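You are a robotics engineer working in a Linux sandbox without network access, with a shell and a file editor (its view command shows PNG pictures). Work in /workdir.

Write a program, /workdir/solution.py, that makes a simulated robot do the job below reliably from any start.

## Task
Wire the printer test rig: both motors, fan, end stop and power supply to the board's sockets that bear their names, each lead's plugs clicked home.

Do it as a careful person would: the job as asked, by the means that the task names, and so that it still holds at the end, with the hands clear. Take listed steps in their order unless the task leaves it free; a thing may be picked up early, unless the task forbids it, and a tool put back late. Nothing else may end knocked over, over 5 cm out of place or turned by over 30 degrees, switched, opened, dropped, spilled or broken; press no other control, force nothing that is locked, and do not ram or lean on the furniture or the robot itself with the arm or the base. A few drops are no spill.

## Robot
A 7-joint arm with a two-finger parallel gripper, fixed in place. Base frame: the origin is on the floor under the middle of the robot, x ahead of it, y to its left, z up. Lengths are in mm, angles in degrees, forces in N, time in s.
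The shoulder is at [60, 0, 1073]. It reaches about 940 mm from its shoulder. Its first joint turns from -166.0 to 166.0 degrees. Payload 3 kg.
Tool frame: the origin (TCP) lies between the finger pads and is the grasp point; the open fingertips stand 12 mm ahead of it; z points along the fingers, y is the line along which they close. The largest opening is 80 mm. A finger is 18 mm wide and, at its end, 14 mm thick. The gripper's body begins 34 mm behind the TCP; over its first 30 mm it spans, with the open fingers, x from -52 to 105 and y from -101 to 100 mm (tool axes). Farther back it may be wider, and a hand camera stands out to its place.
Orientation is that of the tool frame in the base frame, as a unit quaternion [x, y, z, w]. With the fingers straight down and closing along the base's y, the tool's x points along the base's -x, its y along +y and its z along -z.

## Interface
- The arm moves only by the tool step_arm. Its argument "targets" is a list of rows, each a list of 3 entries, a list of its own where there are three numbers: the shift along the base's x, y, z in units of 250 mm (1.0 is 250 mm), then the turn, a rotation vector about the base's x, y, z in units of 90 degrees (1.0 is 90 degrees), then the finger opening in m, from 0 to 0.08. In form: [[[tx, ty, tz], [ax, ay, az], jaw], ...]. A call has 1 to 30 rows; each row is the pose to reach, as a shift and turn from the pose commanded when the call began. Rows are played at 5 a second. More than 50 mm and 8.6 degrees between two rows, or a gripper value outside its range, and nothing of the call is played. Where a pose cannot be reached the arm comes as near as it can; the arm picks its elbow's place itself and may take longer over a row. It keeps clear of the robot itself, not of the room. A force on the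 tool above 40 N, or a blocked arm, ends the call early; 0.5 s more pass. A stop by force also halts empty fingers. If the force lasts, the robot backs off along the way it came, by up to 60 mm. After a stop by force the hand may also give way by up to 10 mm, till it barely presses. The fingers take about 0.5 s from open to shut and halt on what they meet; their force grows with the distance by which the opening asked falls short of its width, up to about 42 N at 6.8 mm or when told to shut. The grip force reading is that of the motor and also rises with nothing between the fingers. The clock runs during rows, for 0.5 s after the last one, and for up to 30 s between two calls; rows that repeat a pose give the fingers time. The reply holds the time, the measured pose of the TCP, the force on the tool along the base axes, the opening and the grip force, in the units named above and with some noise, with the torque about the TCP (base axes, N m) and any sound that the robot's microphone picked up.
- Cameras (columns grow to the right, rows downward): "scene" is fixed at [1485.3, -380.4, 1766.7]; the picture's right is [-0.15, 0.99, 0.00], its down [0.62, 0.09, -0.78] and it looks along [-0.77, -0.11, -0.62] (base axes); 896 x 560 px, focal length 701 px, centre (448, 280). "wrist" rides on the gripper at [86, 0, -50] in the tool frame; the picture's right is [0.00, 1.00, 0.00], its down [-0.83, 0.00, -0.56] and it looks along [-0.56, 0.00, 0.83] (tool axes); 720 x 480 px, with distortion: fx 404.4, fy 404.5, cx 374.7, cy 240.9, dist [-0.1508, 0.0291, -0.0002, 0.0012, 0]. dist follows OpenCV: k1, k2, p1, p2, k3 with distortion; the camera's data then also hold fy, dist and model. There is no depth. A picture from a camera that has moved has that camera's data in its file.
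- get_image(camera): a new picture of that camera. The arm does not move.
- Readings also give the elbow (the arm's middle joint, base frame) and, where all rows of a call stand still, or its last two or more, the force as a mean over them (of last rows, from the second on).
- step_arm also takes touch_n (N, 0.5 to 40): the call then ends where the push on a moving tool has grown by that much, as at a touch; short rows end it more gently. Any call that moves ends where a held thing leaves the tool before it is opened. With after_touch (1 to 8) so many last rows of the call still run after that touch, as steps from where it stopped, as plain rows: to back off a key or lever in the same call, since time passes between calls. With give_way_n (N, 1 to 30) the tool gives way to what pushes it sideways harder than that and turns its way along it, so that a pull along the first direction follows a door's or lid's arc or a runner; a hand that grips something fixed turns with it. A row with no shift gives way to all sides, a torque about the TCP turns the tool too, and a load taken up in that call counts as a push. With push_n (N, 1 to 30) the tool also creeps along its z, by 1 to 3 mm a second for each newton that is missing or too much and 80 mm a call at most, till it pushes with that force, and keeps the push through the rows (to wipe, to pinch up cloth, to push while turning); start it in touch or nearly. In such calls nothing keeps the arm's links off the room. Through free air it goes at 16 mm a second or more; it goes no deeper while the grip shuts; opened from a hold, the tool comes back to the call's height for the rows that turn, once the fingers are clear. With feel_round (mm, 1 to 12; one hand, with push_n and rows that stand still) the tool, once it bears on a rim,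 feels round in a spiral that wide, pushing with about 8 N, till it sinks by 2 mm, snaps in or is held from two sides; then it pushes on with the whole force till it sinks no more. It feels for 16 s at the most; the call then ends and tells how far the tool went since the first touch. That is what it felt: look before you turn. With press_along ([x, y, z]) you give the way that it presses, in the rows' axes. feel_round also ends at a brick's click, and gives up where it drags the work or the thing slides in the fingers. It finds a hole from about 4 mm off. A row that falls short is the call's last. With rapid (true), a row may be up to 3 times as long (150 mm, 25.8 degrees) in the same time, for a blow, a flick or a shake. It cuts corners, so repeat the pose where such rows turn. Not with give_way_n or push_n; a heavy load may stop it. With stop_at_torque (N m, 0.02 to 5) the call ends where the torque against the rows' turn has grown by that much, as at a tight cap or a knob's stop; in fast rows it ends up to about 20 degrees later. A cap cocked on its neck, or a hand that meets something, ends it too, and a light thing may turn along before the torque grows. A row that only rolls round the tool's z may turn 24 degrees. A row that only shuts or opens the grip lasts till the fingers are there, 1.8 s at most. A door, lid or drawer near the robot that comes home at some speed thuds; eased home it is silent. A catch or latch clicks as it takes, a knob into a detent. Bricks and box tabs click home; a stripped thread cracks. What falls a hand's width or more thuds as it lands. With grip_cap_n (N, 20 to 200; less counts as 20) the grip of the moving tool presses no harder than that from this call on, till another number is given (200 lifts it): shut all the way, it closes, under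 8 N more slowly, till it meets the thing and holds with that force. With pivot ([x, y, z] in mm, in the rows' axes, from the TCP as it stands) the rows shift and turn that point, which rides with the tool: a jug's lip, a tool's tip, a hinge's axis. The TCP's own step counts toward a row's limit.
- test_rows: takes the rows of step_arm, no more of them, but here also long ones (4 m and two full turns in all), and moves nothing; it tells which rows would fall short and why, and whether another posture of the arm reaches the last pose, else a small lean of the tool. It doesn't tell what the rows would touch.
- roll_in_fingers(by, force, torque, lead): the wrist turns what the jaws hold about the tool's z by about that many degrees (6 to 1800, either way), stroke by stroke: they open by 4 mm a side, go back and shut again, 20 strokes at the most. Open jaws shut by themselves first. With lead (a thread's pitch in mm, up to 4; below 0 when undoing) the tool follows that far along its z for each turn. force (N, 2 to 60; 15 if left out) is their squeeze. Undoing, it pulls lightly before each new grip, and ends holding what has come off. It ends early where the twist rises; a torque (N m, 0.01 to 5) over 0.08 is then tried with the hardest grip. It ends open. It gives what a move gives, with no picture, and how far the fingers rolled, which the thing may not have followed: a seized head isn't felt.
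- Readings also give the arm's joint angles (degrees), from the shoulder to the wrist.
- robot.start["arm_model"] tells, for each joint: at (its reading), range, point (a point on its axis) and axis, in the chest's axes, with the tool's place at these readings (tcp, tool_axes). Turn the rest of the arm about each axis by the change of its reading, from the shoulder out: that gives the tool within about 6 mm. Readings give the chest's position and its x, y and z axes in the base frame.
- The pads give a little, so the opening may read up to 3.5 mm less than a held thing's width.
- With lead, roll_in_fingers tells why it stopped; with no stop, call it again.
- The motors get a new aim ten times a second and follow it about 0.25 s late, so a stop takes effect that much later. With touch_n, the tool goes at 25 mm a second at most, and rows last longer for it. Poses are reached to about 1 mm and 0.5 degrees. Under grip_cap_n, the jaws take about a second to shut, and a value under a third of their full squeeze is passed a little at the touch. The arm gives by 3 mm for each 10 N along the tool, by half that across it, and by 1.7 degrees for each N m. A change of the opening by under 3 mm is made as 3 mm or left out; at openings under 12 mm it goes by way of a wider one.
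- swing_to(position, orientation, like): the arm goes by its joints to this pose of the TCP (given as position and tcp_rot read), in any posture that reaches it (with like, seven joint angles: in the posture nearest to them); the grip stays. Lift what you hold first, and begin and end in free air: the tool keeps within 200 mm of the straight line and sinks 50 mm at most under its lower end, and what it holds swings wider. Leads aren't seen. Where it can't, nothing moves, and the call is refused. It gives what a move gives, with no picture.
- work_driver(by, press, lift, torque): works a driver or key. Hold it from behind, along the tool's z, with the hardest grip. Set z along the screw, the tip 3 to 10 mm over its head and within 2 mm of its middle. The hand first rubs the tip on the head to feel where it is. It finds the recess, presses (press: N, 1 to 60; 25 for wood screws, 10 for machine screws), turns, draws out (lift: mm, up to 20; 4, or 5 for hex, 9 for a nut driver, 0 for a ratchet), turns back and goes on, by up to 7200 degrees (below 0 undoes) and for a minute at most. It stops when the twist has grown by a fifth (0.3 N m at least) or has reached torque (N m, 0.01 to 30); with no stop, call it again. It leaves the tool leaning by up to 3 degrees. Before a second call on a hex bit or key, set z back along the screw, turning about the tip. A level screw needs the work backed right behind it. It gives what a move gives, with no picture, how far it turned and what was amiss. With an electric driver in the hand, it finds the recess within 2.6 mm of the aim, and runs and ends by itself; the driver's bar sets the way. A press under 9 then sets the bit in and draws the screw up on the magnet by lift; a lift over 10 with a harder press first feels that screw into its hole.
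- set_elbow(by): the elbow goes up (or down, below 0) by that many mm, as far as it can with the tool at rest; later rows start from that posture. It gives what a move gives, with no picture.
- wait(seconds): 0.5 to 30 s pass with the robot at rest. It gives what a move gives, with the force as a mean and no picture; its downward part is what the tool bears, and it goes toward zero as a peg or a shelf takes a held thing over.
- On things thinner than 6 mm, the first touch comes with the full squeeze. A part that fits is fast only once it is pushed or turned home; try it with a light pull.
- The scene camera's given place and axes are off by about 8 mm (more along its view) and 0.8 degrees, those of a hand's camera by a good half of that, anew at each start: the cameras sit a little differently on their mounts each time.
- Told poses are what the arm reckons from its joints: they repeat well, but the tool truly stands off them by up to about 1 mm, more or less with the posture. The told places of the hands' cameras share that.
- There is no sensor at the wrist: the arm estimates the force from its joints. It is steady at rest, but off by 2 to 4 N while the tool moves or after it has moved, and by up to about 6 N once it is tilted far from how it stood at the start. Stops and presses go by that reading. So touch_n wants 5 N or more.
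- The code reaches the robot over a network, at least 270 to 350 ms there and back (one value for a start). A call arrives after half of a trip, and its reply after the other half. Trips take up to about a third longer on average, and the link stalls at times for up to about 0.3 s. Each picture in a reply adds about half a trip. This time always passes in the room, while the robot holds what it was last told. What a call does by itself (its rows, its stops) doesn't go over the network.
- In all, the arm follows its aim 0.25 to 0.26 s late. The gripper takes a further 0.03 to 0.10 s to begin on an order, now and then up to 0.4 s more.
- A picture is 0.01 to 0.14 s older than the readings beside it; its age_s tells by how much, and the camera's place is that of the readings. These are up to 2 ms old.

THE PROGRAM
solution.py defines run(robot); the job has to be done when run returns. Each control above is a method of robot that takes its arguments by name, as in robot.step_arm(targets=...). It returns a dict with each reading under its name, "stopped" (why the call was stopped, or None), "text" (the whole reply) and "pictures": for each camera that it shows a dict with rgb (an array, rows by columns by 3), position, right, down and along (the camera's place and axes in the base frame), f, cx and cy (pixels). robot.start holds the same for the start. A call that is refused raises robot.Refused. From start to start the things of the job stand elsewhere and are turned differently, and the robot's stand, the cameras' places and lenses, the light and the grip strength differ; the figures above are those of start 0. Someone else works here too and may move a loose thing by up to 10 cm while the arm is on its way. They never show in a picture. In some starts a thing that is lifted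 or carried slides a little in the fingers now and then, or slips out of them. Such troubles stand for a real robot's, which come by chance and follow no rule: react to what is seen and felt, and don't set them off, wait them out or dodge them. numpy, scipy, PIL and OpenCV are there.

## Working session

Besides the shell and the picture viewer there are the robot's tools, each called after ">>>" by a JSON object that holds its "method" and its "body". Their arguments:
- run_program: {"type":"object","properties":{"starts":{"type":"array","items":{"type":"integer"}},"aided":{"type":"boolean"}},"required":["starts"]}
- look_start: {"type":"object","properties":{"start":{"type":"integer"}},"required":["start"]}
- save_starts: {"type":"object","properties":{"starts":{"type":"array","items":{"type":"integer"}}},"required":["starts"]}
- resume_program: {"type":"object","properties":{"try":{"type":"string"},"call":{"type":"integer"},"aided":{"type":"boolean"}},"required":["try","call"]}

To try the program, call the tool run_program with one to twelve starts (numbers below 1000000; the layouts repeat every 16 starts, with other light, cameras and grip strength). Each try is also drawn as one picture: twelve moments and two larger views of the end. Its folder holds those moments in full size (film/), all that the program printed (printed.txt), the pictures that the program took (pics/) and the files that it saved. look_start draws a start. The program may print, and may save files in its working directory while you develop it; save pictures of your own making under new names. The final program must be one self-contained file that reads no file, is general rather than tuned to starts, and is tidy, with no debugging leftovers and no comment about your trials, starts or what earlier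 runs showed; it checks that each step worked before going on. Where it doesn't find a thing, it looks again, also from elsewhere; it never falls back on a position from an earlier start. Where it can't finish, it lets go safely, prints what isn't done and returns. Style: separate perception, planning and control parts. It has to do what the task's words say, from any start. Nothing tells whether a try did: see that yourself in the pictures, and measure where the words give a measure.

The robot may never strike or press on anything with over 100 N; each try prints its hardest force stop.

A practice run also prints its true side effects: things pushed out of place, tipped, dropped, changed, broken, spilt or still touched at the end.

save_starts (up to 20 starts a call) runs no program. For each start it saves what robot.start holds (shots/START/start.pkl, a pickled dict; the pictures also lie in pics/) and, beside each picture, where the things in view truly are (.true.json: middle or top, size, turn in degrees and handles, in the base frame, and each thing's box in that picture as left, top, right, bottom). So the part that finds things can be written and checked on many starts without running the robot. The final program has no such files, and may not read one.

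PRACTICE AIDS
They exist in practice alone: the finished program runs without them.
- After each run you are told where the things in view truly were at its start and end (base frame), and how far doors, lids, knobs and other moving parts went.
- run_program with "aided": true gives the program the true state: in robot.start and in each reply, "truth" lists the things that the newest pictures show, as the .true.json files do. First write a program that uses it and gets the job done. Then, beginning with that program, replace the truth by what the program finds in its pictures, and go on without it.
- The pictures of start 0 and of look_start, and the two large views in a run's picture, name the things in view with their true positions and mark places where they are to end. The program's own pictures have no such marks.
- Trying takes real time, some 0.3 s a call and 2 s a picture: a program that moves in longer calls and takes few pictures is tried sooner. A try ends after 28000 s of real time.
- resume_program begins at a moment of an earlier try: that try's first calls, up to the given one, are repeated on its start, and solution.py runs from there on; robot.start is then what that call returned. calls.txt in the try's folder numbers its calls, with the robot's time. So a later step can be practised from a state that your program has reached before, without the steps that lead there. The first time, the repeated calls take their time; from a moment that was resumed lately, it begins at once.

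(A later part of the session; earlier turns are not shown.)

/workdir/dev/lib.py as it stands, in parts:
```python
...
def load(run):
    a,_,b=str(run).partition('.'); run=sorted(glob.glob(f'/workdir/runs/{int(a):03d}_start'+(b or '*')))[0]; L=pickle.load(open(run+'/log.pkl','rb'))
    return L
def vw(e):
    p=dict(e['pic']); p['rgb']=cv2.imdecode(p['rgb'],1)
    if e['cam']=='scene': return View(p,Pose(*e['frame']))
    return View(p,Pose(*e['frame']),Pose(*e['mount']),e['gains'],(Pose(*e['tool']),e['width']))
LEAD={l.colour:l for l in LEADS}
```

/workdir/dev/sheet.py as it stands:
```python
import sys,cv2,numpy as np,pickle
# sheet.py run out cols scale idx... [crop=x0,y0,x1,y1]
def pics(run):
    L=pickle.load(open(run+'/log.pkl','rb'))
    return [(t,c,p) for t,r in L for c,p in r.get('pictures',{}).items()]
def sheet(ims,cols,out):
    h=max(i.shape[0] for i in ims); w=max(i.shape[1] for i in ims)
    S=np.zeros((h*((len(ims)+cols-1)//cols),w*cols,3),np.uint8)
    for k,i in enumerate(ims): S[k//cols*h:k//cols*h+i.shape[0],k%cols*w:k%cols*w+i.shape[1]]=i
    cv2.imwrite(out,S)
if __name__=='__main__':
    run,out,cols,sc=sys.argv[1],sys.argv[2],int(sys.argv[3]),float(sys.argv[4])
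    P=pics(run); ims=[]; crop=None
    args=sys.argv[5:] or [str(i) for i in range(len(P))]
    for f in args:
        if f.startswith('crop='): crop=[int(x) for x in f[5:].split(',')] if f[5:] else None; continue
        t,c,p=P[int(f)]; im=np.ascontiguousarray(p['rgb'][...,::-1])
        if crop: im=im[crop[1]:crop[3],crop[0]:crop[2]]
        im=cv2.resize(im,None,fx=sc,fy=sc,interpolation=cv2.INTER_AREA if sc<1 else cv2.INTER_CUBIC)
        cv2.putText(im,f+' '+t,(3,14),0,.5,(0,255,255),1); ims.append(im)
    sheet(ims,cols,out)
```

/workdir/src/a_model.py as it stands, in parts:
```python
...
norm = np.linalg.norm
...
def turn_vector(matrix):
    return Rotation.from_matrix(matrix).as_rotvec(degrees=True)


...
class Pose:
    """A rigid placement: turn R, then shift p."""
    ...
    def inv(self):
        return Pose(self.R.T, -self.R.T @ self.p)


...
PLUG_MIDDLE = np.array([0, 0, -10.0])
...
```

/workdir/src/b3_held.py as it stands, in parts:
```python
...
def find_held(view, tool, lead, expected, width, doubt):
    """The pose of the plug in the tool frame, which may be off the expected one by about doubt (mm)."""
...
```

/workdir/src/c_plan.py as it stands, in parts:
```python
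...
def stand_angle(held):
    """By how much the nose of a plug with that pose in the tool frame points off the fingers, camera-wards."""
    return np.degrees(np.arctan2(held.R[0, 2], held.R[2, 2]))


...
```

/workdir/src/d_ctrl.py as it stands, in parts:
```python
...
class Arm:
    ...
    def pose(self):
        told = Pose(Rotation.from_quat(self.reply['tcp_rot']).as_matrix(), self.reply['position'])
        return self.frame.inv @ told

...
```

View /workdir/runs/020_start4/film.png

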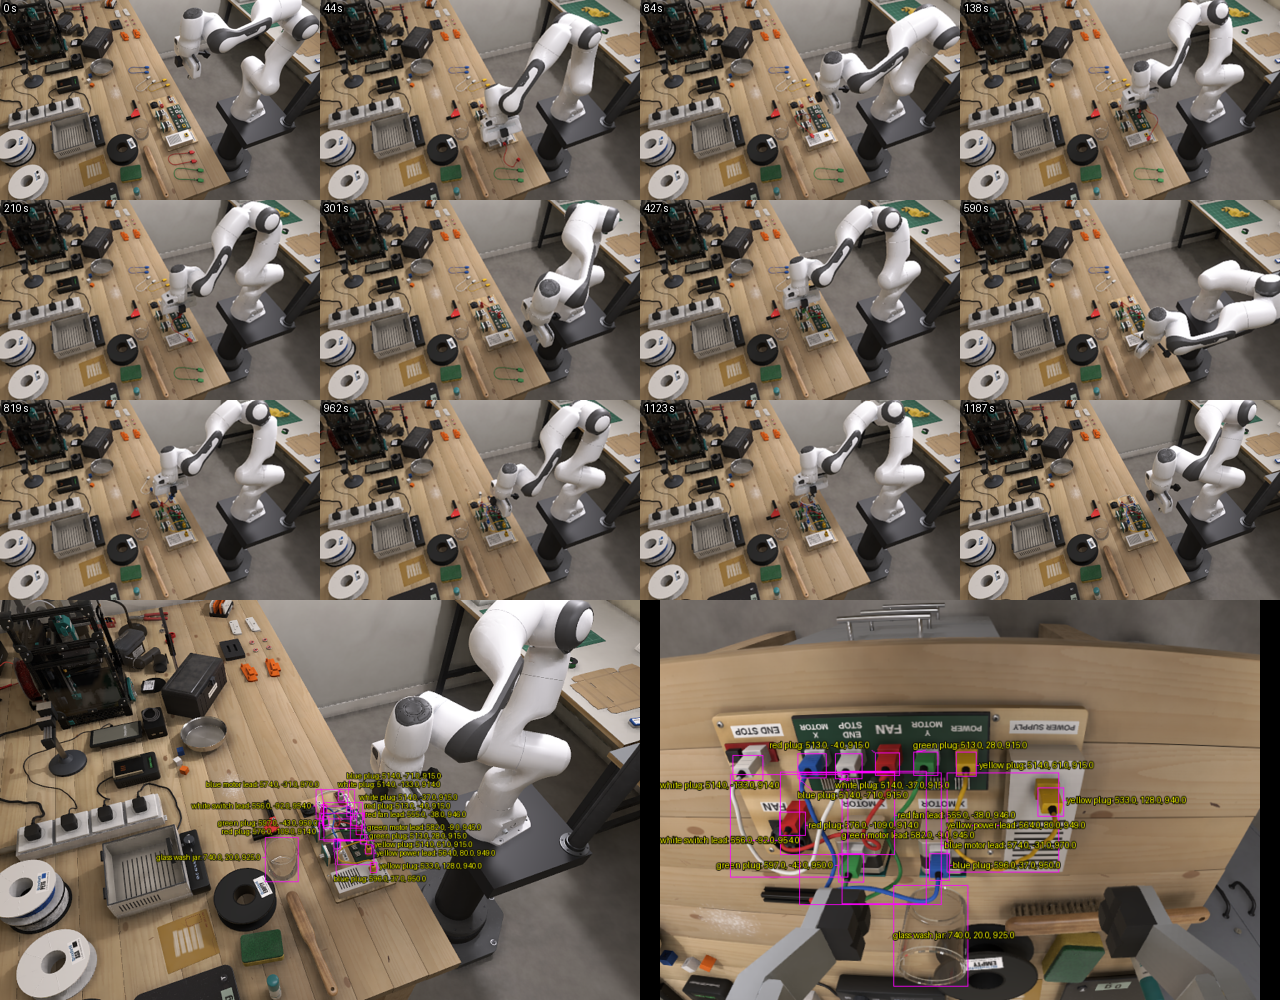

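```bash
cd /workdir && cat > dev/t10.py <<'E'
from lib import *
L=load(sys.argv[1])
for i,e in enumerate(L):
    if 'held' in e and i<70:
        v=vw(e); T=Pose(*e['frame'])@Pose(*e['tool']); c=T.inv@v.told
        print(i,e['step'][:8],c.p,turn_vector(c.R),e['pic'].get('age_s'))
E
python3 dev/t10.py 20.4; grep -E "insert yellow board|insert blue board" runs/020_start4/calls.log | awk '{print}' | cut -c1-150 | sed -E 's/insert (yellow|blue) board (POWER|X MOTOR)//' | head -24
```

```text
9 pick red [ 85.84   1.21 -49.89] [-26.89 -26.73  87.09] 0.097
10 stand_up [ 85.64  -0.87 -49.84] [-26.81 -26.85  87.01] 0.081
11 insert r [ 85.46   0.31 -49.95] [-26.9  -26.8   87.09] 0.099
16 pick red [ 86.79   0.63 -50.44] [-26.83 -26.79  87.13] 0.106
17 stand_up [ 85.32  -1.21 -50.09] [-26.78 -26.8   87.07] 0.095
18 insert r [ 85.62  -0.82 -49.94] [-26.78 -26.74  87.17] 0.102
23 pick red [ 85.98   0.83 -49.72] [-26.81 -26.84  87.02] 0.081
24 stand_up [ 85.49  -1.03 -49.51] [-26.78 -26.82  87.02] 0.11
25 insert r [ 85.56  -1.01 -49.83] [-26.78 -26.79  87.06] 0.078
30 pick red [ 86.39   1.3  -50.03] [-26.84 -26.71  87.09] 0.104
31 stand_up [ 85.56  -1.   -49.57] [-26.87 -26.88  87.08] 0.109
32 insert r [ 85.16   0.38 -49.95] [-26.85 -26.75  87.01] 0.094
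37 pick gre [ 85.37   0.78 -50.39] [-26.84 -26.77  87.12] 0.084
38 stand_up [ 85.95  -0.85 -49.85] [-26.88 -26.86  87.1 ] 0.079
39 insert g [ 85.21   0.58 -49.96] [-26.71 -26.77  87.05] 0.11
40 insert g [ 85.18   0.54 -50.38] [-26.77 -26.77  87.  ] 0.099
41 insert g [ 85.46   0.64 -49.89] [-26.9  -26.87  87.08] 0.101
46 pick gre [ 86.58   1.16 -50.18] [-26.8  -26.75  87.1 ] 0.077
47 stand_up [ 85.77  -1.01 -49.51] [-26.87 -26.82  87.  ] 0.079
48 insert g [ 85.24   0.84 -49.82] [-26.83 -26.71  87.01] 0.101
59 pick yel [ 84.93   0.31 -50.  ] [-26.79 -26.86  87.01] 0.11
60 stand_up [ 85.7   -0.46 -49.64] [-26.79 -26.76  87.11] 0.107
61 insert y [ 85.29   0.64 -49.93] [-26.85 -26.85  87.02] 0.085
62 insert y [ 85.27   0.66 -50.15] [-26.78 -26.78  87.01] 0.077
63 insert y [ 84.9    0.75 -49.84] [-26.8  -26.68  87.13] 0.096
68 pick yel [ 86.18   1.28 -50.  ] [-26.8  -26.8   87.07] 0.08
69 stand_up [ 85.82  -1.03 -49.71] [-26.78 -26.8   87.09] 0.087
255  511.6 1  [  -0.2 -120.7   68.2] [90.1 16.8 -0.1] F [ 0.7  1.3 -0.4] 15.4 19.3 [ -61.    1.   41.  137.   20.   50. -124.
256  518.4 30  [ 21.9 226.  384.1] [-0.3  0.1 -0.1] F [ 0.5 -0.1 -0.5] 15.4 19.6 [-72. -39.  68.  94.  37. 100.  -2.] | 
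257  523.9 23  [-4.6 66.2 65. ] [-0.2  5.5 -0.2] F [-0.2 -0.2 -0.4] 15.4 18.9 [-73. -43.  83. 144.  57.  52. -31.] | 
258  524.9 1  [-4.7 66.2 65. ] [-0.2  5.4 -0.2] F [-0.2 -0.3 -0.4] 15.4 19.4 [-73. -43.  83. 144.  56.  52. -31.] | 
260  529.3 9  [-3.  65.2 50.6] [-0.4  2.3  0.1] F [1.1 1.7 6.2] 15.4 19.4 [-77. -41.  87. 142.  55.  53. -30.] | 
261  531.5 7  [-1.7 65.2 50.7] [-0.4  2.3  0.1] F [-2.1  1.   5.4] 15.4 19.5 [-78. -41.  87. 142.  55.  53. -30.] | 
262  534.0 8  [-5.1 65.8 51.6] [-0.4  2.3 -0.1] F [-1.5  1.   9.1] 15.4 19.0 [-77. -42.  86. 143.  55.  54. -30.] | 
263  536.3 7  [-2.2 65.3 50.4] [-0.4  2.2  0.1] F [-1.9  1.8  4.4] 15.4 18.9 [-78. -41.  87. 142.  55.  53. -30.] | 
264  538.2 5  [-2.2 65.2 49.1] [-0.4  2.3  0.1] F [-3.2  1.7 11.7] 15.4 18.9 [-78. -41.  87. 142.  55.  53. -30.] | 
265  539.8 4  [-1.5 65.  48.4] [-0.4  2.4  0.1] F [-2.8  2.1 16.9] 15.4 19.3 [-78. -41.  87. 142.  55.  53. -30.] | 
266  541.5 4  [-0.9 65.2 47.6] [-0.4  2.6  0. ] F [-1.9  1.2 19.1] 15.4 19.2 [-78. -41.  88. 142.  55.  52. -30.] | 
267  542.9 3  [-0.6 65.1 46.9] [-0.3  2.6  0. ] F [-2.5  1.  19.9] 15.4 19.4 [-78. -41.  88. 142.  55.  52. -30.] | 
268  544.4 3  [-0.7 65.2 45.6] [-0.2  2.6 -0.1] F [ 0.9 -0.  20.2] 15.4 18.9 [-78. -41.  88. 142.  56.  52. -31.] | 
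269  546.5 6  [-1.1 65.  65. ] [-0.4  2.3  0. ] F [0.1 0.2 0.3] 15.4 19.3 [-76. -42.  84. 142.  54.  55. -30.] | 
271  549.1 1  [-1. 65. 65.] [-0.4  2.3  0. ] F [0.2 0.2 0.2] 15.4 19.0 [-76. -42.  84. 142.  54.  55. -30.] | 
272  550.7 3  [-4.3 65.5 62.3] [-0.2  9.4 -0.2] F [1.  0.9 0.6] 15.4 19.6 [-71. -42.  83. 146.  60.  47. -33.] | 
274  554.9 9  [-3.9 65.2 47.1] [-0.2 11.4 -0.3] F [-1.5  1.8  5.6] 15.4 19.2 [-72. -41.  86. 148.  64.  42. -35.] | 
275  557.2 7  [-1.7 65.3 48.5] [-0.3 11.6  0.1] F [-1.3  1.3 11.8] 15.4 20.3 [-73. -41.  86. 147.  64.  42. -35.] | 
276  559.6 8  [-5.9 65.9 48.3] [-0.3 11.6  0.1] F [-0.4  2.3  8.7] 15.4 18.6 [-72. -41.  86. 148.  65.  43. -36.] | 
277  561.9 7  [-4.1 65.  47. ] [-0.3 11.5  0.1] F [0.3 0.4 6.1] 15.4 19.4 [-72. -41.  86. 148.  65.  42. -36.] | 
278  563.7 5  [-4.  64.9 45.2] [-0.3 11.6  0.1] F [-1.2  0.7 11. ] 15.4 18.9 [-73. -41.  87. 148.  65.  42. -36.] | 
279  565.4 4  [-3.9 65.1 41.3] [-0.3 11.7  0. ] F [-2.5  0.7  8.3] 15.4 18.7 [-73. -40.  88. 148.  65.  41. -36.] | heard: sn
280  566.5 1  [-3.9 65.1 41.4] [-0.3 11.5  0.1] F [ 0.6  0.2 -1.4] 15.4 18.8 [-73. -40.  88. 148.  65.  41. -36.] | 
281  567.9 2  [-3.9 65.1 41.4] [-0.3 11.5  0.1] F [ 0.8  1.3 -0.2] 19.6 0.0 [-73. -40.  88. 148.  65.  41. -36.] | 
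```

```bash
cd /workdir && head -c 600 runs/020_start4/calls.txt; echo; cat > dev/t11.py <<'E'
import re,sys,glob
for f in sys.argv[1:]:
    prev=None; print(f)
    for l in open(f):
        m=re.match(r'(\d+) (\S+) (\S+).*? ([\d.]+) (\d+) \S*\s*\[.*F \[.*?\] ([\d.]+) ([\d.]+) \[',l)
        if not m: continue
        n,step,col,t,rows,w,g=m.groups()
        if step=='insert' and prev and prev[1]!='insert': first=[prev[6],g,'w',prev[5],w,'t',t]; k=0; 
        if step=='insert' and 'first' in dir():
            k+=1
            if k==3: print('  ',n,col,*first,'later',g)
        prev=m.groups()
E
python3 dev/t11.py runs/020_start4/calls.log runs/020_start1/calls.log runs/017_start7/calls.log
```

```text
1 2.8 s step_arm
2 3.1 s get_image
3 6.3 s step_arm
4 6.7 s get_image
5 9.9 s step_arm
6 10.2 s get_image
7 13.3 s step_arm
8 13.6 s get_image
9 16.3 s step_arm
10 16.7 s get_image
11 21.0 s step_arm
12 21.4 s get_image
13 22.8 s step_arm
14 23.2 s get_image
15 24.7 s step_arm
16 25.1 s get_image
17 29.4 s step_arm
18 29.8 s get_image
19 31.4 s step_arm
20 33.1 s step_arm
21 34.9 s step_arm
22 36.1 s step_arm
23 36.5 s get_image
24 43.5 s step_arm
25 45.3 s step_arm
26 49.8 s step_arm
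27 51.2 s step_arm
28 51.6 s get_image
29 54.4 s step_arm
30 60.7 s step_arm
31 65.3 s step_arm
32 66.3 s step
runs/020_start4/calls.log
   31 red 18.3 31.0 w 15.4 15.4 t 54.4 later 31.1
   63 red 18.1 31.4 w 10.3 10.1 t 124.7 later 30.8
   95 red 17.3 30.9 w 10.6 10.3 t 193.9 later 31.2
   130 red 19.1 30.8 w 15.4 15.4 t 266.6 later 30.7
   162 green 17.2 31.1 w 15.4 15.2 t 331.7 later 31.1
   212 green 18.6 31.1 w 15.4 15.4 t 431.8 later 30.9
   257 yellow 18.8 19.3 w 15.4 15.4 t 511.6 later 18.9
   306 yellow 17.6 31.1 w 15.4 15.4 t 614.1 later 31.0
   352 blue 18.8 18.6 w 15.4 15.4 t 702.4 later 18.9
   408 blue 18.1 30.4 w 15.4 15.4 t 818.7 later 30.8
   444 blue 18.5 30.8 w 15.4 15.4 t 888.0 later 31.0
   474 white 17.9 31.3 w 15.4 15.4 t 950.7 later 30.8
   523 white 18.3 18.5 w 15.4 15.4 t 1045.5 later 18.4
   563 white 17.9 30.8 w 15.4 15.4 t 1125.8 later 31.0
runs/020_start1/calls.log
   33 red 19.0 40.9 w 15.5 15.2 t 57.9 later 41.2
   74 red 20.3 40.6 w 15.5 15.2 t 141.0 later 41.2
   119 green 20.1 40.3 w 15.5 15.0 t 229.0 later 40.3
   181 green 18.2 40.9 w 15.5 15.2 t 355.5 later 40.6
   239 yellow 19.5 40.7 w 15.5 15.2 t 457.7 later 41.1
   314 yellow 21.3 40.9 w 15.5 15.2 t 608.8 later 40.9
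   378 yellow 19.0 41.0 w 15.2 15.0 t 730.6 later 40.6
   424 blue 20.8 41.0 w 15.5 15.2 t 818.5 later 41.1
   459 blue 16.8 40.6 w 15.5 15.0 t 890.6 later 41.0
   512 white 20.2 40.4 w 15.5 15.2 t 989.6 later 40.4
   563 white 19.2 41.2 w 15.5 15.2 t 1091.2 later 41.2
   583 white 41.1 41.3 w 15.2 15.2 t 1137.2 later 41.1
runs/017_start7/calls.log
   33 red 18.8 18.5 w 15.6 15.6 t 54.5 later 19.0
   71 red 18.6 18.2 w 15.3 15.3 t 133.3 later 18.8
   102 green 19.3 18.7 w 15.6 15.6 t 192.4 later 19.0
   138 green 18.4 18.0 w 15.3 15.3 t 267.0 later 18.5
   181 yellow 19.1 19.3 w 15.6 15.6 t 335.8 later 18.6
   210 yellow 17.2 16.7 w 16.2 16.2 t 388.4 later 16.2
   255 blue 19.5 19.3 w 15.6 15.6 t 472.8 later 19.5
   290 blue 17.7 17.3 w 15.3 15.3 t 541.3 later 17.8
   324 blue 18.3 18.2 w 15.6 15.6 t 608.4 later 18.5
   475 white 17.9 18.0 w 15.3 15.3 t 911.4 later 17.8
   550 white 19.4 18.9 w 15.3 15.3 t 1054.2 later 18.7
   625 white 17.8 18.3 w 15.3 15.3 t 1202.4 later 17.5
```

```bash
cd /workdir && cat > solution.py <<'E'
def run(robot):
    def j(w,n=1,d=(0,0,0),**k):
        r=robot.step_arm(targets=[[list(d),[0,0,0],w/1000]]*n,**k); print(w,n,d,k,'->',r['time_s'],r['width'],r['grip_force'],r['stopped'])
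    print(robot.start['width'],robot.start['grip_force'])
    r=robot.get_image(camera='wrist'); print([k for k in r])
    j(0); j(0,5); j(6); j(0); j(13.8); j(0); j(0,grip_cap_n=200); j(0,grip_cap_n=60); j(14.5); j(0,grip_cap_n=200); j(16); j(0)
E
```

```text
(no output)
```

>>> {"method": "resume_program", "body": {"try": "020_start4", "call": 254}}

```text
start 4: the program ran to its end; ended at 524 s after 13 calls; force stops 0; side effects: none; picture: runs/021_start4/film.png
truly, at the start (base frame, mm): green motor lead middle [614.0, 295.0, 883.0]; green plug middle [559.0, 349.0, 885.0], turned -117.0 degrees; green plug middle [538.0, 307.0, 885.0], turned -117.0 degrees; red fan lead middle [613.0, 216.0, 883.0]; red plug middle [547.0, 255.0, 885.0], turned -103.0 degrees; red plug middle [536.0, 208.0, 885.0], turned -103.0 degrees; yellow power lead middle [556.0, -276.0, 883.0]; yellow plug middle [481.0, -259.0, 885.0], turned -85.0 degrees; yellow plug middle [485.0, -306.0, 885.0], turned -85.0 degrees; white switch lead middle [629.0, -308.0, 883.0]; white plug middle [553.0, -319.0, 885.0], turned -64.0 degrees; white plug middle [573.0, -362.0, 885.0], turned -64.0 degrees; blue motor lead middle [630.0, -462.0, 883.0]; blue plug middle [570.0, -415.0, 885.0], turned -110.0 degrees; blue plug middle [553.0, -460.0, 885.0], turned -110.0 degrees; glass wash jar middle [740.0, 20.0, 925.0], turned -90.0 degrees
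truly, at the end (base frame, mm): green motor lead middle [581.0, -8.0, 945.0]; green plug middle [597.0, -43.0, 950.0], turned -90.0 degrees; green plug middle [512.0, 28.0, 915.0], turned -90.0 degrees; red fan lead middle [556.0, -40.0, 948.0]; red plug middle [577.0, -109.0, 914.0], turned -89.0 degrees; red plug middle [513.0, -6.0, 915.0], turned 90.0 degrees; yellow power lead middle [543.0, -138.0, 899.0]; yellow plug middle [489.0, -204.0, 886.0], turned 124.0 degrees; yellow plug middle [491.0, -131.0, 898.0], turned -9.0 degrees; white switch lead middle [629.0, -308.0, 883.0]; white plug middle [553.0, -319.0, 885.0], turned -64.0 degrees; white plug middle [573.0, -362.0, 885.0], turned -64.0 degrees; blue motor lead middle [630.0, -462.0, 883.0]; blue plug middle [570.0, -415.0, 885.0], turned -110.0 degrees; blue plug middle [553.0, -460.0, 885.0], turned -110.0 degrees; frame corner middle [751.0, -150.0, 889.0], turned -90.0 degrees
truly, parts that move: frame corner screw turns from 0 (shut) to 1440 (open) degrees: 0 at the start, 0 to 0 on the way, 0 at the end
15.4 19.0
['stopped', 'text', 'taken', 'pictures']
0 1 (0, 0, 0) {} -> 511.0 15.4 18.7 None
0 5 (0, 0, 0) {} -> 512.8 15.4 19.4 None
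6 1 (0, 0, 0) {} -> 513.8 15.4 19.2 None
0 1 (0, 0, 0) {} -> 514.8 15.4 18.9 None
13.8 1 (0, 0, 0) {} -> 515.9 15.4 18.9 None
0 1 (0, 0, 0) {} -> 517.0 15.4 19.1 None
0 1 (0, 0, 0) {'grip_cap_n': 200} -> 518.0 15.4 19.2 None
0 1 (0, 0, 0) {'grip_cap_n': 60} -> 519.1 15.4 19.1 None
14.5 1 (0, 0, 0) {} -> 520.3 15.4 18.7 None
0 1 (0, 0, 0) {'grip_cap_n': 200} -> 521.4 15.2 31.7 None
16 1 (0, 0, 0) {} -> 523.0 16.1 0.0 None
0 1 (0, 0, 0) {} -> 524.2 0.0 23.2 None
```

```bash
cd /workdir && cat > solution.py <<'E'
def run(robot):
    def j(w,n=1,d=(0,0,0),**k):
        r=robot.step_arm(targets=[[list(d),[0,0,0],w/1000]]*n,**k); print(w,n,d,k,'->',r['time_s'],r['width'],r['grip_force'],r['stopped'])
    r=robot.get_image(camera='wrist'); print(r['taken'],r['text'])
    j(0); j(14.5); j(0); j(13.8); j(0); j(14.5); j(0); j(14.8); j(0)
E
```

```text
(no output)
```

>>> {"method": "resume_program", "body": {"try": "020_start4", "call": 254}}

```text
start 4: the program ran to its end; ended at 520 s after 10 calls; force stops 0; side effects: rig yellow lead b is still touched; picture: runs/022_start4/film.png
truly, at the start (base frame, mm): green motor lead middle [614.0, 295.0, 883.0]; green plug middle [559.0, 349.0, 885.0], turned -117.0 degrees; green plug middle [538.0, 307.0, 885.0], turned -117.0 degrees; red fan lead middle [613.0, 216.0, 883.0]; red plug middle [547.0, 255.0, 885.0], turned -103.0 degrees; red plug middle [536.0, 208.0, 885.0], turned -103.0 degrees; yellow power lead middle [556.0, -276.0, 883.0]; yellow plug middle [481.0, -259.0, 885.0], turned -85.0 degrees; yellow plug middle [485.0, -306.0, 885.0], turned -85.0 degrees; white switch lead middle [629.0, -308.0, 883.0]; white plug middle [553.0, -319.0, 885.0], turned -64.0 degrees; white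 plug middle [573.0, -362.0, 885.0], turned -64.0 degrees; blue motor lead middle [630.0, -462.0, 883.0]; blue plug middle [570.0, -415.0, 885.0], turned -110.0 degrees; blue plug middle [553.0, -460.0, 885.0], turned -110.0 degrees; glass wash jar middle [740.0, 20.0, 925.0], turned -90.0 degrees
truly, at the end (base frame, mm): green motor lead middle [581.0, -8.0, 945.0]; green plug middle [597.0, -43.0, 950.0], turned -90.0 degrees; green plug middle [512.0, 28.0, 915.0], turned -90.0 degrees; red fan lead middle [556.0, -40.0, 948.0]; red plug middle [577.0, -109.0, 914.0], turned -89.0 degrees; red plug middle [513.0, -6.0, 915.0], turned 90.0 degrees; yellow power lead middle [543.0, -137.0, 923.0]; yellow plug middle [492.0, -211.0, 888.0], turned -139.0 degrees; yellow plug middle [514.0, -119.0, 939.0], turned 0.0 degrees; white switch lead middle [629.0, -308.0, 883.0]; white plug middle [553.0, -319.0, 885.0], turned -64.0 degrees; white plug middle [573.0, -362.0, 885.0], turned -64.0 degrees; blue motor lead middle [630.0, -462.0, 883.0]; blue plug middle [570.0, -415.0, 885.0], turned -110.0 degrees; blue plug middle [553.0, -460.0, 885.0], turned -110.0 degrees; frame corner middle [751.0, -150.0, 889.0], turned -90.0 degrees
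 taken
0 1 (0, 0, 0) {} -> 511.0 15.4 18.9 None
14.5 1 (0, 0, 0) {} -> 512.0 15.4 19.8 None
0 1 (0, 0, 0) {} -> 513.1 15.4 19.2 None
13.8 1 (0, 0, 0) {} -> 514.1 15.4 18.5 None
0 1 (0, 0, 0) {} -> 515.3 15.4 19.2 None
14.5 1 (0, 0, 0) {} -> 516.3 15.4 19.1 None
0 1 (0, 0, 0) {} -> 517.4 15.4 18.9 None
14.8 1 (0, 0, 0) {} -> 518.6 15.4 18.7 None
0 1 (0, 0, 0) {} -> 520.1 15.2 31.0 None
```

```bash
cd /workdir && cat > solution.py <<'E'
def run(robot):
    def j(w,n=1,d=(0,0,0),**k):
        r=robot.step_arm(targets=[[list(d),[0,0,0],w/1000]]*n,**k); print(w,n,d,k,'->',r['time_s'],r['width'],r['grip_force'],r['stopped'])
    print(robot.start['width'],robot.start['grip_force'])
    j(0); j(14.8); j(0); j(15.1); j(0); j(15.4); j(0); j(0,grip_cap_n=60); j(0,grip_cap_n=200); j(15.6); j(0); j(15.8); j(0)
E
sed -n 20,26p runs/019_start7/calls.log | cut -c1-150
```

```text
31 None 61.8 1  [  -1.  -121.8   63.7] [90.  21.   0.1] F [-1.8 -1.3 -1.7] 15.6 17.1 [ -20.   19.   -3.  112.   24.   60. -127.] | 
32 None 68.2 27  [  16.8 -200.4  305. ] [ 0.1 -0.  -0.1] F [-0.1  0.1  0.8] 15.6 17.2 [-12.  12. -14.  87.   3.  82. -26.] | 
33 None 73.3 21  [ -7.5 -32.2  64.4] [ 0.3 22.7 -0. ] F [-0.6 -1.1  0.1] 15.6 17.2 [ -5.   6.  -3. 141.  16.  11. -23.] | 
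35 None 78.1 11  [ -9.5 -33.6  49.8] [ 0.1 23.3  0.1] F [-3.1  0.5  6.4] 15.6 17.1 [ -6.   8.  -1. 141.  21.   9. -27.] | 
36 None 80.8 9  [ -8.  -33.3  48.9] [ 0.2 23.3  0.1] F [-0.6 -0.7  4. ] 15.6 17.4 [ -6.   8.  -1. 141.  21.   8. -27.] | 
37 None 83.5 9  [-10.6 -32.8  49.9] [ 0.2 23.3  0.1] F [-2.8 -0.2  6.3] 15.6 17.5 [ -6.   8.  -1. 141.  21.   8. -27.] | 
38 None 86.4 10  [ -7.8 -33.5  49. ] [ 0.1 23.2  0.1] F [-1.7 -1.   3.8] 15.6 17.0 [ -6.   8.  -1. 141.  21.   9. -27.] | 
```

>>> {"method": "resume_program", "body": {"try": "019_start7", "call": 28}}

```text
start 7: the program ran to its end; ended at 74 s after 13 calls; force stops 0; side effects: none; picture: runs/023_start7/film.png
truly, at the start (base frame, mm): green motor lead middle [778.0, 259.0, 883.0]; green plug middle [723.0, 311.0, 885.0], turned -116.0 degrees; green plug middle [702.0, 268.0, 885.0], turned -116.0 degrees; red fan lead middle [654.0, 221.0, 883.0]; red plug middle [583.0, 251.0, 885.0], turned -95.0 degrees; red plug middle [580.0, 203.0, 885.0], turned -95.0 degrees; yellow power lead middle [749.0, -300.0, 883.0]; yellow plug middle [673.0, -292.0, 885.0], turned -78.0 degrees; yellow plug middle [683.0, -339.0, 885.0], turned -78.0 degrees; white switch lead middle [660.0, -448.0, 883.0]; white plug middle [597.0, -405.0, 885.0], turned -108.0 degrees; white plug middle [584.0, -450.0, 885.0], turned -105.0 degrees; blue motor lead middle [686.0, -512.0, 883.0]; blue plug middle [612.0, -509.0, 885.0], turned -74.0 degrees; blue plug middle [619.0, -547.0, 885.0], turned -78.0 degrees; wire brush middle [840.0, 190.0, 900.0], turned -87.0 degrees
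truly, at the end (base frame, mm): green motor lead middle [778.0, 259.0, 883.0]; green plug middle [723.0, 311.0, 885.0], turned -116.0 degrees; green plug middle [702.0, 268.0, 885.0], turned -116.0 degrees; red fan lead middle [654.0, 221.0, 883.0]; red plug middle [583.0, 251.0, 885.0], turned -95.0 degrees; red plug middle [580.0, 203.0, 885.0], turned -95.0 degrees; yellow power lead middle [749.0, -300.0, 883.0]; yellow plug middle [673.0, -292.0, 885.0], turned -78.0 degrees; yellow plug middle [683.0, -339.0, 885.0], turned -78.0 degrees; white switch lead middle [682.0, -159.0, 899.0]; white plug middle [608.0, -152.0, 897.0], turned -60.0 degrees; white plug middle [635.0, -237.0, 890.0], turned -44.0 degrees; frame corner screw middle [820.0, -178.0, 902.0], turned to 0.0 degrees (shut 0.0, open 1440.0); frame corner middle [851.0, -200.0, 889.0], turned -90.0 degrees; glass wash jar middle [840.0, -30.0, 925.0], turned -90.0 degrees; empty spool middle [955.0, 35.0, 903.0], turned -82.0 degrees
truly, parts that move: frame corner screw turns from 0 (shut) to 1440 (open) degrees: 0 at the start, 0 to 0 on the way, 0 at the end
15.6 17.6
0 1 (0, 0, 0) {} -> 58.9 15.6 17.4 None
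14.8 1 (0, 0, 0) {} -> 60.5 15.6 17.3 None
0 1 (0, 0, 0) {} -> 61.6 15.6 17.1 None
15.1 1 (0, 0, 0) {} -> 62.7 15.6 16.6 None
0 1 (0, 0, 0) {} -> 63.8 15.6 16.8 None
15.4 1 (0, 0, 0) {} -> 65.3 15.6 0.1 None
0 1 (0, 0, 0) {} -> 66.6 0.0 18.4 None
0 1 (0, 0, 0) {'grip_cap_n': 60} -> 67.8 0.0 17.7 None
0 1 (0, 0, 0) {'grip_cap_n': 200} -> 68.9 0.0 18.7 None
15.6 1 (0, 0, 0) {} -> 70.3 15.9 0.1 None
0 1 (0, 0, 0) {} -> 71.6 0.0 18.1 None
15.8 1 (0, 0, 0) {} -> 72.9 15.9 0.0 None
0 1 (0, 0, 0) {} -> 74.2 0.0 18.2 None
```

```bash
cd /workdir && cat > solution.py <<'E'
def run(robot):
    def j(w,n=1,d=(0,0,0),**k):
        r=robot.step_arm(targets=[[list(d),[0,0,0],w/1000]]*n,**k); print(w,n,d,k,'->',r['time_s'],r['width'],r['grip_force'],r['stopped'])
    print(robot.start['width'],robot.start['grip_force'])
    for k in range(4):
        j(0,2,grip_cap_n=20); j(0,2,(0,0,.004)); j(0,grip_cap_n=200);j(0,2,(0,0,-.004)); j(0,grip_cap_n=20); j(0,grip_cap_n=200); j(28)
E
sed -n 11,14p runs/020_start4/calls.log | cut -c1-150;  sed -n 11,14p runs/019_start7/calls.log | cut -c1-150
```

```text
20 pick red board FAN 33.1 4 8 [ 27.7 212.8  12.7] [-32.5  -0.1  -0.1] F [0.4 0.1 1.6] 35.0 0.0 [  0.  13.  23. 132.  -9.  36.  62.] | 
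21 pick red board FAN 34.9 3  [ 27.7 212.8  12.8] [-32.5  -0.1  -0. ] F [0.5 0.2 1.6] 15.4 17.7 [  0.  13.  23. 132.  -9.  36.  62.] | 
22 pick red board FAN 36.1 2  [ 27.4 212.1  43.1] [-32.5  -0.1  -0.1] F [ 0.5  0.6 -0.6] 15.4 18.4 [ -1.   9.  24. 132.  -6.  40.  60.] | 
24 stand_up red board FAN 43.5 22  [ 55.8 179.   68.7] [89.9 42.2 -0.3] F [1.3 2.1 0.3] 15.4 18.3 [ -30.   11.   40.  132.   53.   45. -120.] | 
20 pick white board END STOP 33.1 4 8 [ -13.6 -350.7   12.8] [-18.3  -0.    0. ] F [-0.3 -1.4  0.6] 30.0 0.1 [-18.  36. -22.  97.  17.  50. -29.] | 
21 pick white board END STOP 35.0 3  [ -13.7 -350.7   13. ] [-18.3  -0.    0. ] F [-0.4 -1.5  0.5] 15.3 18.4 [-18.  36. -22.  97.  17.  50. -29.] | 
22 pick white board END STOP 36.4 2  [ -13.7 -350.6   43.2] [-18.3  -0.    0. ] F [-0.6 -1.5  0.1] 15.3 18.9 [-17.  33. -23.  97.  15.  53. -28.] | 
24 stand_up white board END STOP 44.8 27  [  26.3 -230.1  304.5] [89.7  0.2 -0.3] F [-0.9 -1.1 -0.1] 15.3 18.6 [ -19.   16.   -9.   81.    3.   83. -1
```

>>> {"method": "resume_program", "body": {"try": "020_start4", "call": 20}}

```text
start 4: the program ran to its end; ended at 68 s after 28 calls; force stops 0; side effects: none; picture: runs/024_start4/film.png
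truly, at the start (base frame, mm): green motor lead middle [614.0, 295.0, 883.0]; green plug middle [559.0, 349.0, 885.0], turned -117.0 degrees; green plug middle [538.0, 307.0, 885.0], turned -117.0 degrees; red fan lead middle [613.0, 216.0, 883.0]; red plug middle [547.0, 255.0, 885.0], turned -103.0 degrees; red plug middle [536.0, 208.0, 885.0], turned -103.0 degrees; yellow power lead middle [556.0, -276.0, 883.0]; yellow plug middle [481.0, -259.0, 885.0], turned -85.0 degrees; yellow plug middle [485.0, -306.0, 885.0], turned -85.0 degrees; white switch lead middle [629.0, -308.0, 883.0]; white plug middle [553.0, -319.0, 885.0], turned -64.0 degrees; white plug middle [573.0, -362.0, 885.0], turned -64.0 degrees; blue motor lead middle [630.0, -462.0, 883.0]; blue plug middle [570.0, -415.0, 885.0], turned -110.0 degrees; blue plug middle [553.0, -460.0, 885.0], turned -110.0 degrees; glass wash jar middle [740.0, 20.0, 925.0], turned -90.0 degrees
truly, at the end (base frame, mm): green motor lead middle [614.0, 295.0, 883.0]; green plug middle [559.0, 349.0, 885.0], turned -117.0 degrees; green plug middle [538.0, 307.0, 885.0], turned -117.0 degrees; red fan lead middle [609.0, 208.0, 883.0]; red plug middle [547.0, 255.0, 885.0], turned -107.0 degrees; red plug middle [536.0, 212.0, 885.0], turned -117.0 degrees; yellow power lead middle [556.0, -276.0, 883.0]; yellow plug middle [481.0, -259.0, 885.0], turned -85.0 degrees; yellow plug middle [485.0, -306.0, 885.0], turned -85.0 degrees; white switch lead middle [629.0, -308.0, 883.0]; white plug middle [553.0, -319.0, 885.0], turned -64.0 degrees; white plug middle [573.0, -362.0, 885.0], turned -64.0 degrees; blue motor lead middle [630.0, -462.0, 883.0]; blue plug middle [570.0, -415.0, 885.0], turned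 -110.0 degrees; blue plug middle [553.0, -460.0, 885.0], turned -110.0 degrees; wire brush middle [740.0, 240.0, 900.0], turned -87.0 degrees
truly, parts that move: frame corner screw turns from 0 (shut) to 1440 (open) degrees: 0 at the start, 0 to 0 on the way, 0 at the end
35.0 0.2
0 2 (0, 0, 0) {'grip_cap_n': 20} -> 35.1 15.4 18.9 None
0 2 (0, 0, 0.004) {} -> 36.4 15.4 19.8 None
0 1 (0, 0, 0) {'grip_cap_n': 200} -> 37.5 15.4 18.9 None
0 2 (0, 0, -0.004) {} -> 38.7 15.4 18.7 None
0 1 (0, 0, 0) {'grip_cap_n': 20} -> 39.7 15.4 18.9 None
0 1 (0, 0, 0) {'grip_cap_n': 200} -> 40.7 15.4 19.1 None
28 1 (0, 0, 0) {} -> 41.8 28.3 0.0 None
0 2 (0, 0, 0) {'grip_cap_n': 20} -> 43.6 15.4 19.6 None
0 2 (0, 0, 0.004) {} -> 44.9 15.4 19.7 None
0 1 (0, 0, 0) {'grip_cap_n': 200} -> 45.9 15.4 20.0 None
0 2 (0, 0, -0.004) {} -> 47.1 15.4 20.0 None
0 1 (0, 0, 0) {'grip_cap_n': 20} -> 48.2 15.4 19.5 None
0 1 (0, 0, 0) {'grip_cap_n': 200} -> 49.2 15.4 19.1 None
28 1 (0, 0, 0) {} -> 50.5 28.3 0.1 None
0 2 (0, 0, 0) {'grip_cap_n': 20} -> 52.1 15.4 18.9 None
0 2 (0, 0, 0.004) {} -> 53.4 15.4 18.5 None
0 1 (0, 0, 0) {'grip_cap_n': 200} -> 54.4 15.4 18.8 None
0 2 (0, 0, -0.004) {} -> 55.7 15.4 19.0 None
0 1 (0, 0, 0) {'grip_cap_n': 20} -> 56.7 15.4 18.4 None
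0 1 (0, 0, 0) {'grip_cap_n': 200} -> 57.8 15.4 18.9 None
28 1 (0, 0, 0) {} -> 59.0 28.3 0.0 None
0 2 (0, 0, 0) {'grip_cap_n': 20} -> 60.6 15.4 18.8 None
0 2 (0, 0, 0.004) {} -> 61.9 15.4 18.7 None
0 1 (0, 0, 0) {'grip_cap_n': 200} -> 62.9 15.4 18.6 None
0 2 (0, 0, -0.004) {} -> 64.2 15.4 18.7 None
0 1 (0, 0, 0) {'grip_cap_n': 20} -> 65.2 15.4 18.9 None
0 1 (0, 0, 0) {'grip_cap_n': 200} -> 66.3 15.4 18.8 None
28 1 (0, 0, 0) {} -> 67.5 28.3 0.0 None
```

>>> {"method": "resume_program", "body": {"try": "019_start7", "call": 20}}

```text
start 7: the program ran to its end; ended at 70 s after 28 calls; force stops 0; side effects: none; picture: runs/025_start7/film.png
truly, at the start (base frame, mm): green motor lead middle [778.0, 259.0, 883.0]; green plug middle [723.0, 311.0, 885.0], turned -116.0 degrees; green plug middle [702.0, 268.0, 885.0], turned -116.0 degrees; red fan lead middle [654.0, 221.0, 883.0]; red plug middle [583.0, 251.0, 885.0], turned -95.0 degrees; red plug middle [580.0, 203.0, 885.0], turned -95.0 degrees; yellow power lead middle [749.0, -300.0, 883.0]; yellow plug middle [673.0, -292.0, 885.0], turned -78.0 degrees; yellow plug middle [683.0, -339.0, 885.0], turned -78.0 degrees; white switch lead middle [660.0, -448.0, 883.0]; white plug middle [597.0, -405.0, 885.0], turned -108.0 degrees; white plug middle [584.0, -450.0, 885.0], turned -105.0 degrees; blue motor lead middle [686.0, -512.0, 883.0]; blue plug middle [612.0, -509.0, 885.0], turned -74.0 degrees; blue plug middle [619.0, -547.0, 885.0], turned -78.0 degrees; wire brush middle [840.0, 190.0, 900.0], turned -87.0 degrees
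truly, at the end (base frame, mm): green motor lead middle [778.0, 259.0, 883.0]; green plug middle [723.0, 311.0, 885.0], turned -116.0 degrees; green plug middle [702.0, 268.0, 885.0], turned -116.0 degrees; red fan lead middle [654.0, 221.0, 883.0]; red plug middle [583.0, 251.0, 885.0], turned -95.0 degrees; red plug middle [580.0, 203.0, 885.0], turned -95.0 degrees; yellow power lead middle [749.0, -300.0, 883.0]; yellow plug middle [673.0, -292.0, 885.0], turned -78.0 degrees; yellow plug middle [683.0, -339.0, 885.0], turned -78.0 degrees; white switch lead middle [661.0, -448.0, 883.0]; white plug middle [597.0, -404.0, 885.0], turned -108.0 degrees; white plug middle [584.0, -450.0, 885.0], turned -105.0 degrees; blue motor lead middle [686.0, -512.0, 883.0]; blue plug middle [612.0, -509.0, 885.0], turned -74.0 degrees; blue plug middle [619.0, -547.0, 885.0], turned -78.0 degrees; frame corner screw middle [820.0, -178.0, 902.0], turned to 0.0 degrees (shut 0.0, open 1440.0)
truly, parts that move: frame corner screw turns from 0 (shut) to 1440 (open) degrees: 0 at the start, 0 to 0 on the way, 0 at the end
30.0 0.1
0 2 (0, 0, 0) {'grip_cap_n': 20} -> 35.0 15.3 18.5 None
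0 2 (0, 0, 0.004) {} -> 36.4 15.3 18.5 None
0 1 (0, 0, 0) {'grip_cap_n': 200} -> 37.4 15.3 18.3 None
0 2 (0, 0, -0.004) {} -> 38.7 15.3 17.8 None
0 1 (0, 0, 0) {'grip_cap_n': 20} -> 39.8 15.3 17.9 None
0 1 (0, 0, 0) {'grip_cap_n': 200} -> 41.0 15.3 18.5 None
28 1 (0, 0, 0) {} -> 42.2 28.5 0.0 None
0 2 (0, 0, 0) {'grip_cap_n': 20} -> 44.0 15.3 19.1 None
0 2 (0, 0, 0.004) {} -> 45.3 15.3 18.6 None
0 1 (0, 0, 0) {'grip_cap_n': 200} -> 46.4 15.3 18.6 None
0 2 (0, 0, -0.004) {} -> 47.7 15.3 19.1 None
0 1 (0, 0, 0) {'grip_cap_n': 20} -> 48.8 15.3 19.2 None
0 1 (0, 0, 0) {'grip_cap_n': 200} -> 49.9 15.3 19.3 None
28 1 (0, 0, 0) {} -> 51.2 28.2 0.1 None
0 2 (0, 0, 0) {'grip_cap_n': 20} -> 52.8 15.3 18.7 None
0 2 (0, 0, 0.004) {} -> 54.2 15.3 18.6 None
0 1 (0, 0, 0) {'grip_cap_n': 200} -> 55.3 15.3 18.8 None
0 2 (0, 0, -0.004) {} -> 56.6 15.3 18.7 None
0 1 (0, 0, 0) {'grip_cap_n': 20} -> 57.8 15.3 18.7 None
0 1 (0, 0, 0) {'grip_cap_n': 200} -> 58.8 15.3 18.7 None
28 1 (0, 0, 0) {} -> 60.1 28.2 0.0 None
0 2 (0, 0, 0) {'grip_cap_n': 20} -> 62.1 15.3 18.6 None
0 2 (0, 0, 0.004) {} -> 63.4 15.3 18.7 None
0 1 (0, 0, 0) {'grip_cap_n': 200} -> 64.5 15.3 18.7 None
0 2 (0, 0, -0.004) {} -> 65.8 15.3 18.8 None
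0 1 (0, 0, 0) {'grip_cap_n': 20} -> 66.9 15.3 18.4 None
0 1 (0, 0, 0) {'grip_cap_n': 200} -> 68.0 15.3 18.5 None
28 1 (0, 0, 0) {} -> 69.4 28.2 0.1 None
```

```bash
cd /workdir && cat dev/heldset.py; python3 - <<'E'
import pickle,glob
f=sorted(glob.glob('/workdir/shots/*/start.pkl'))[3]; s=pickle.load(open(f,'rb'))
for k,v in s.items():
    if k not in('pictures','text','arm_model'): print(k,v)
print({k:v for k,v in s['pictures']['wrist'].items() if k!='rgb'})
print({k:v for k,v in s['arm_model'].items() if k in('tcp','tool_axes')})
E
```

```text
from lib import *
def samples(first=13):
    out=[]
    for d in sorted(glob.glob('/workdir/runs/*/log.pkl')):
        n=int(d.split('/')[-2][:3])
        if n<first: continue
        for i,e in enumerate(pickle.load(open(d,'rb'))):
            if 'held' not in e or not e['truth']: continue
            c,ex,p,doubt,sc=e['held']; F=Pose(*e['frame']); T=Pose(*e['tool']); best=None
            for t in e['truth']:
                if t['name']==c+' plug':
                    m=T.inv(F.inv(np.array(t['centre'])+[0,0,.3]))
                    if norm(m)<25: best=(m,t)
            if not best: continue
            m,t=best; y=np.radians(t['yaw']); ti=np.radians(t['tilt']); bs=[]
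            for sg in (1,-1):
                a=T.R.T@F.R.T@np.array([sg*np.sin(y)*np.sin(ti),-sg*np.cos(y)*np.sin(ti),-np.cos(ti)]); a*=np.sign(a@[.7,0,.7]); bs.append(np.degrees(np.arctan2(a[0],a[2])))
            out.append(dict(name=d.split('/')[-2][1:].replace('_start','.')+f'#{i}',e=e,c=c,ex=Pose(*ex),got=Pose(*p),doubt=doubt,sc=sc,m=m,bs=bs))
    return out
def err(s,P):
    b=stand_angle(P); tb=min(s['bs'],key=lambda x:abs(x-b)); a=np.array([np.sin(np.radians(tb)),0,np.cos(np.radians(tb))])
    m=s['m']-a*.5; d=m-P(PLUG_MIDDLE); ray=np.array([.83,0,-.56]); tip=m+17*a-P([0,0,7])
    return np.array([d@ray,d@[.56,0,.83],d[1],tb-b,tip@[a[2],0,-a[0]],tip@a,tb])
if __name__=='__main__':
    S=[s for s in samples() if s['sc']>.5 and s['e']['width']>14.5]
    for lo,hi in ((-10,45),(45,105)):
        for c in LEAD:
            E=np.array([err(s,s['got']) for s in S if s['c']==c and lo<stand_angle(s['got'])<hi])
            if len(E): print(lo,c,len(E),'median',np.median(E,0),'sd',E.std(0))
    pickle.dump([{**s,'ex':(s['ex'].R,s['ex'].p),'got':(s['got'].R,s['got'].p)} for s in S],open('/workdir/dev/held.pkl','wb'))
stopped None
time_s 0.0
position [466.7, 135.3, 1175.0]
tcp_rot [0.0, 1.0, -0.001, 0.001]
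ft_force [0.0, 0.0, 0.0]
moment [0.0, 0.0, 0.0]
width 80.0
grip_force 0.1
joint angles [16.4, -23.8, 1.7, 127.9, 0.6, 75.9, 17.8]
elbow [8.9, -12.0, 1395.0]
chest position [0.1, -0.1, 1073.2]
chest axes [[1.0, -0.0002, 0.0], [0.0002, 1.0, 0.0], [0.0, 0.0, 1.0]]
{'position': array([ 379.6,  134.5, 1225. ]), 'right': array([ 3.0e-04,  1.0e+00, -1.7e-03]), 'down': array([8.271e-01, 8.000e-04, 5.621e-01]), 'along': array([ 0.5621, -0.0016, -0.8271]), 'f': 404.4, 'cx': 374.7, 'cy': 240.9, 'fy': 404.5, 'dist': array([-0.1508,  0.0291, -0.0002,  0.0012,  0.    ]), 'model': 'radial', 'age_s': 0.113}
{'tcp': [466.5, 135.2, 102.0], 'tool_axes': [[-1.0, 0.0001, -0.0009], [0.0001, 1.0, -0.0009], [0.0009, -0.0009, -1.0]]}
```

```bash
cd /workdir && cat > dev/heldset.py <<'E'
from lib import *
def samples(first=13):
    out=[]
    for d in sorted(glob.glob('/workdir/runs/*/log.pkl')):
        n=int(d.split('/')[-2][:3])
        if n<first: continue
        L=pickle.load(open(d,'rb')); W=[e for e in L if e['cam']=='wrist']
        eyes=[(Pose(*e['frame'])@Pose(*e['tool'])).inv@vw(e).told for e in W[:40]]
        eye=Pose(Rotation.from_matrix([e.R for e in eyes]).mean().as_matrix(),np.mean([e.p for e in eyes],0))
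        for i,e in enumerate(L):
            if 'held' not in e or not e['truth']: continue
            c,ex,p,doubt,sc=e['held']; F=Pose(*e['frame']); T=F.inv@vw(e).told@eye.inv; best=None
            e=dict(e,tool=(T.R,T.p))
            for t in e['truth']:
                if t['name']==c+' plug':
                    m=T.inv(F.inv(np.array(t['centre'])+[0,0,.3]))
                    if norm(m)<25: best=(m,t)
            if not best: continue
            m,t=best; y=np.radians(t['yaw']); ti=np.radians(t['tilt']); bs=[]
            for sg in (1,-1):
                a=T.R.T@F.R.T@np.array([sg*np.sin(y)*np.sin(ti),-sg*np.cos(y)*np.sin(ti),-np.cos(ti)]); a*=np.sign(a@[.7,0,.7]); bs.append(np.degrees(np.arctan2(a[0],a[2])))
            out.append(dict(name=d.split('/')[-2][1:].replace('_start','.')+f'#{i}',e=e,c=c,ex=ex,got=p,doubt=doubt,sc=sc,m=m,bs=bs,t=t))
    return out
def err(s,P,guess=3):
    b=stand_angle(P); tb=min(s['bs'],key=lambda x:abs(x-b-guess)); a=np.array([np.sin(np.radians(tb)),0,np.cos(np.radians(tb))])
    m=s['m']-a*.5; d=m-P(PLUG_MIDDLE); ray=np.array([.83,0,-.56]); tip=m+17*a-P([0,0,7])
    return np.array([d@ray,d@[.56,0,.83],d[1],tb-b,tip@[a[2],0,-a[0]],tip@a,tb])
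if __name__=='__main__':
    S=[s for s in samples() if s['e']['width']>14.5]
    for s in S:
        r=find_held(vw(s['e']),Pose(*s['e']['tool']),LEAD[s['c']],Pose(*s['ex']),s['e']['width'],s['doubt']); s['got']=(r.pose.R,r.pose.p); s['sc']=r.score
    pickle.dump(S,open('/workdir/dev/held.pkl','wb'))
    for lo,hi in ((-10,45),(45,105)):
        for c in LEAD:
            E=np.array([err(s,Pose(*s['got'])) for s in S if s['c']==c and lo<stand_angle(Pose(*s['got']))<hi and s['sc']>.5])
            if len(E): print(lo,c,len(E),'median',np.median(E,0),'sd',E.std(0))
    print(S[-1]['t'])
E
time python3 dev/heldset.py
```

```text
-10 red 60 median [ 1.35 -0.68 -1.32  1.94  1.53 -0.81 26.05] sd [0.86 0.47 0.71 2.5  0.93 0.42 5.34]
-10 green 21 median [ 0.44 -0.92 -0.9   2.03  1.35 -1.07 24.12] sd [1.45 0.38 0.89 4.03 1.38 0.46 6.74]
-10 yellow 28 median [ 0.58 -1.04 -0.81  4.35  1.89 -1.12 26.48] sd [ 0.91  0.75  0.69  7.09  2.08  0.67 11.06]
-10 blue 16 median [ 0.93 -0.59 -1.12  4.8   1.71 -0.76 15.03] sd [0.91 0.69 1.02 3.3  0.79 0.49 6.42]
-10 white 30 median [ 0.6  -0.64 -0.65  3.09  1.48 -0.72 19.17] sd [1.01 0.59 0.86 3.52 1.49 0.5  8.83]
45 red 20 median [-0.3  -0.82 -1.07 -1.74 -0.31 -0.69 89.95] sd [0.76 0.47 0.93 3.06 0.84 0.66 8.95]
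45 green 9 median [ 0.44 -0.86 -1.32 -1.22  0.49 -0.34 89.91] sd [0.56 0.64 1.03 2.22 0.29 0.52 9.05]
45 yellow 7 median [ 1.17 -0.53 -0.64 -0.43  0.58  0.46 91.04] sd [ 1.2   0.96  0.82  3.17  0.94  1.39 10.77]
45 blue 8 median [ 1.08  0.07 -0.76 -0.47  0.65  0.78 90.01] sd [ 0.93  0.92  0.77  1.35  0.83  1.13 14.59]
45 white 13 median [ 0.17  0.12 -0.59 -1.07  0.14  0.31 90.  ] sd [1.26 0.77 0.6  3.98 0.74 1.1  9.72]
{'name': 'white plug', 'centre': [512.0, -134.0, 934.0], 'size': [16.0, 11.0, 33.0], 'yaw': -90.0, 'tilt': 8, 'foot_top_z': [917.0, 951.0]}
real	4m34.288s
user	4m14.978s
sys	0m20.818s
```

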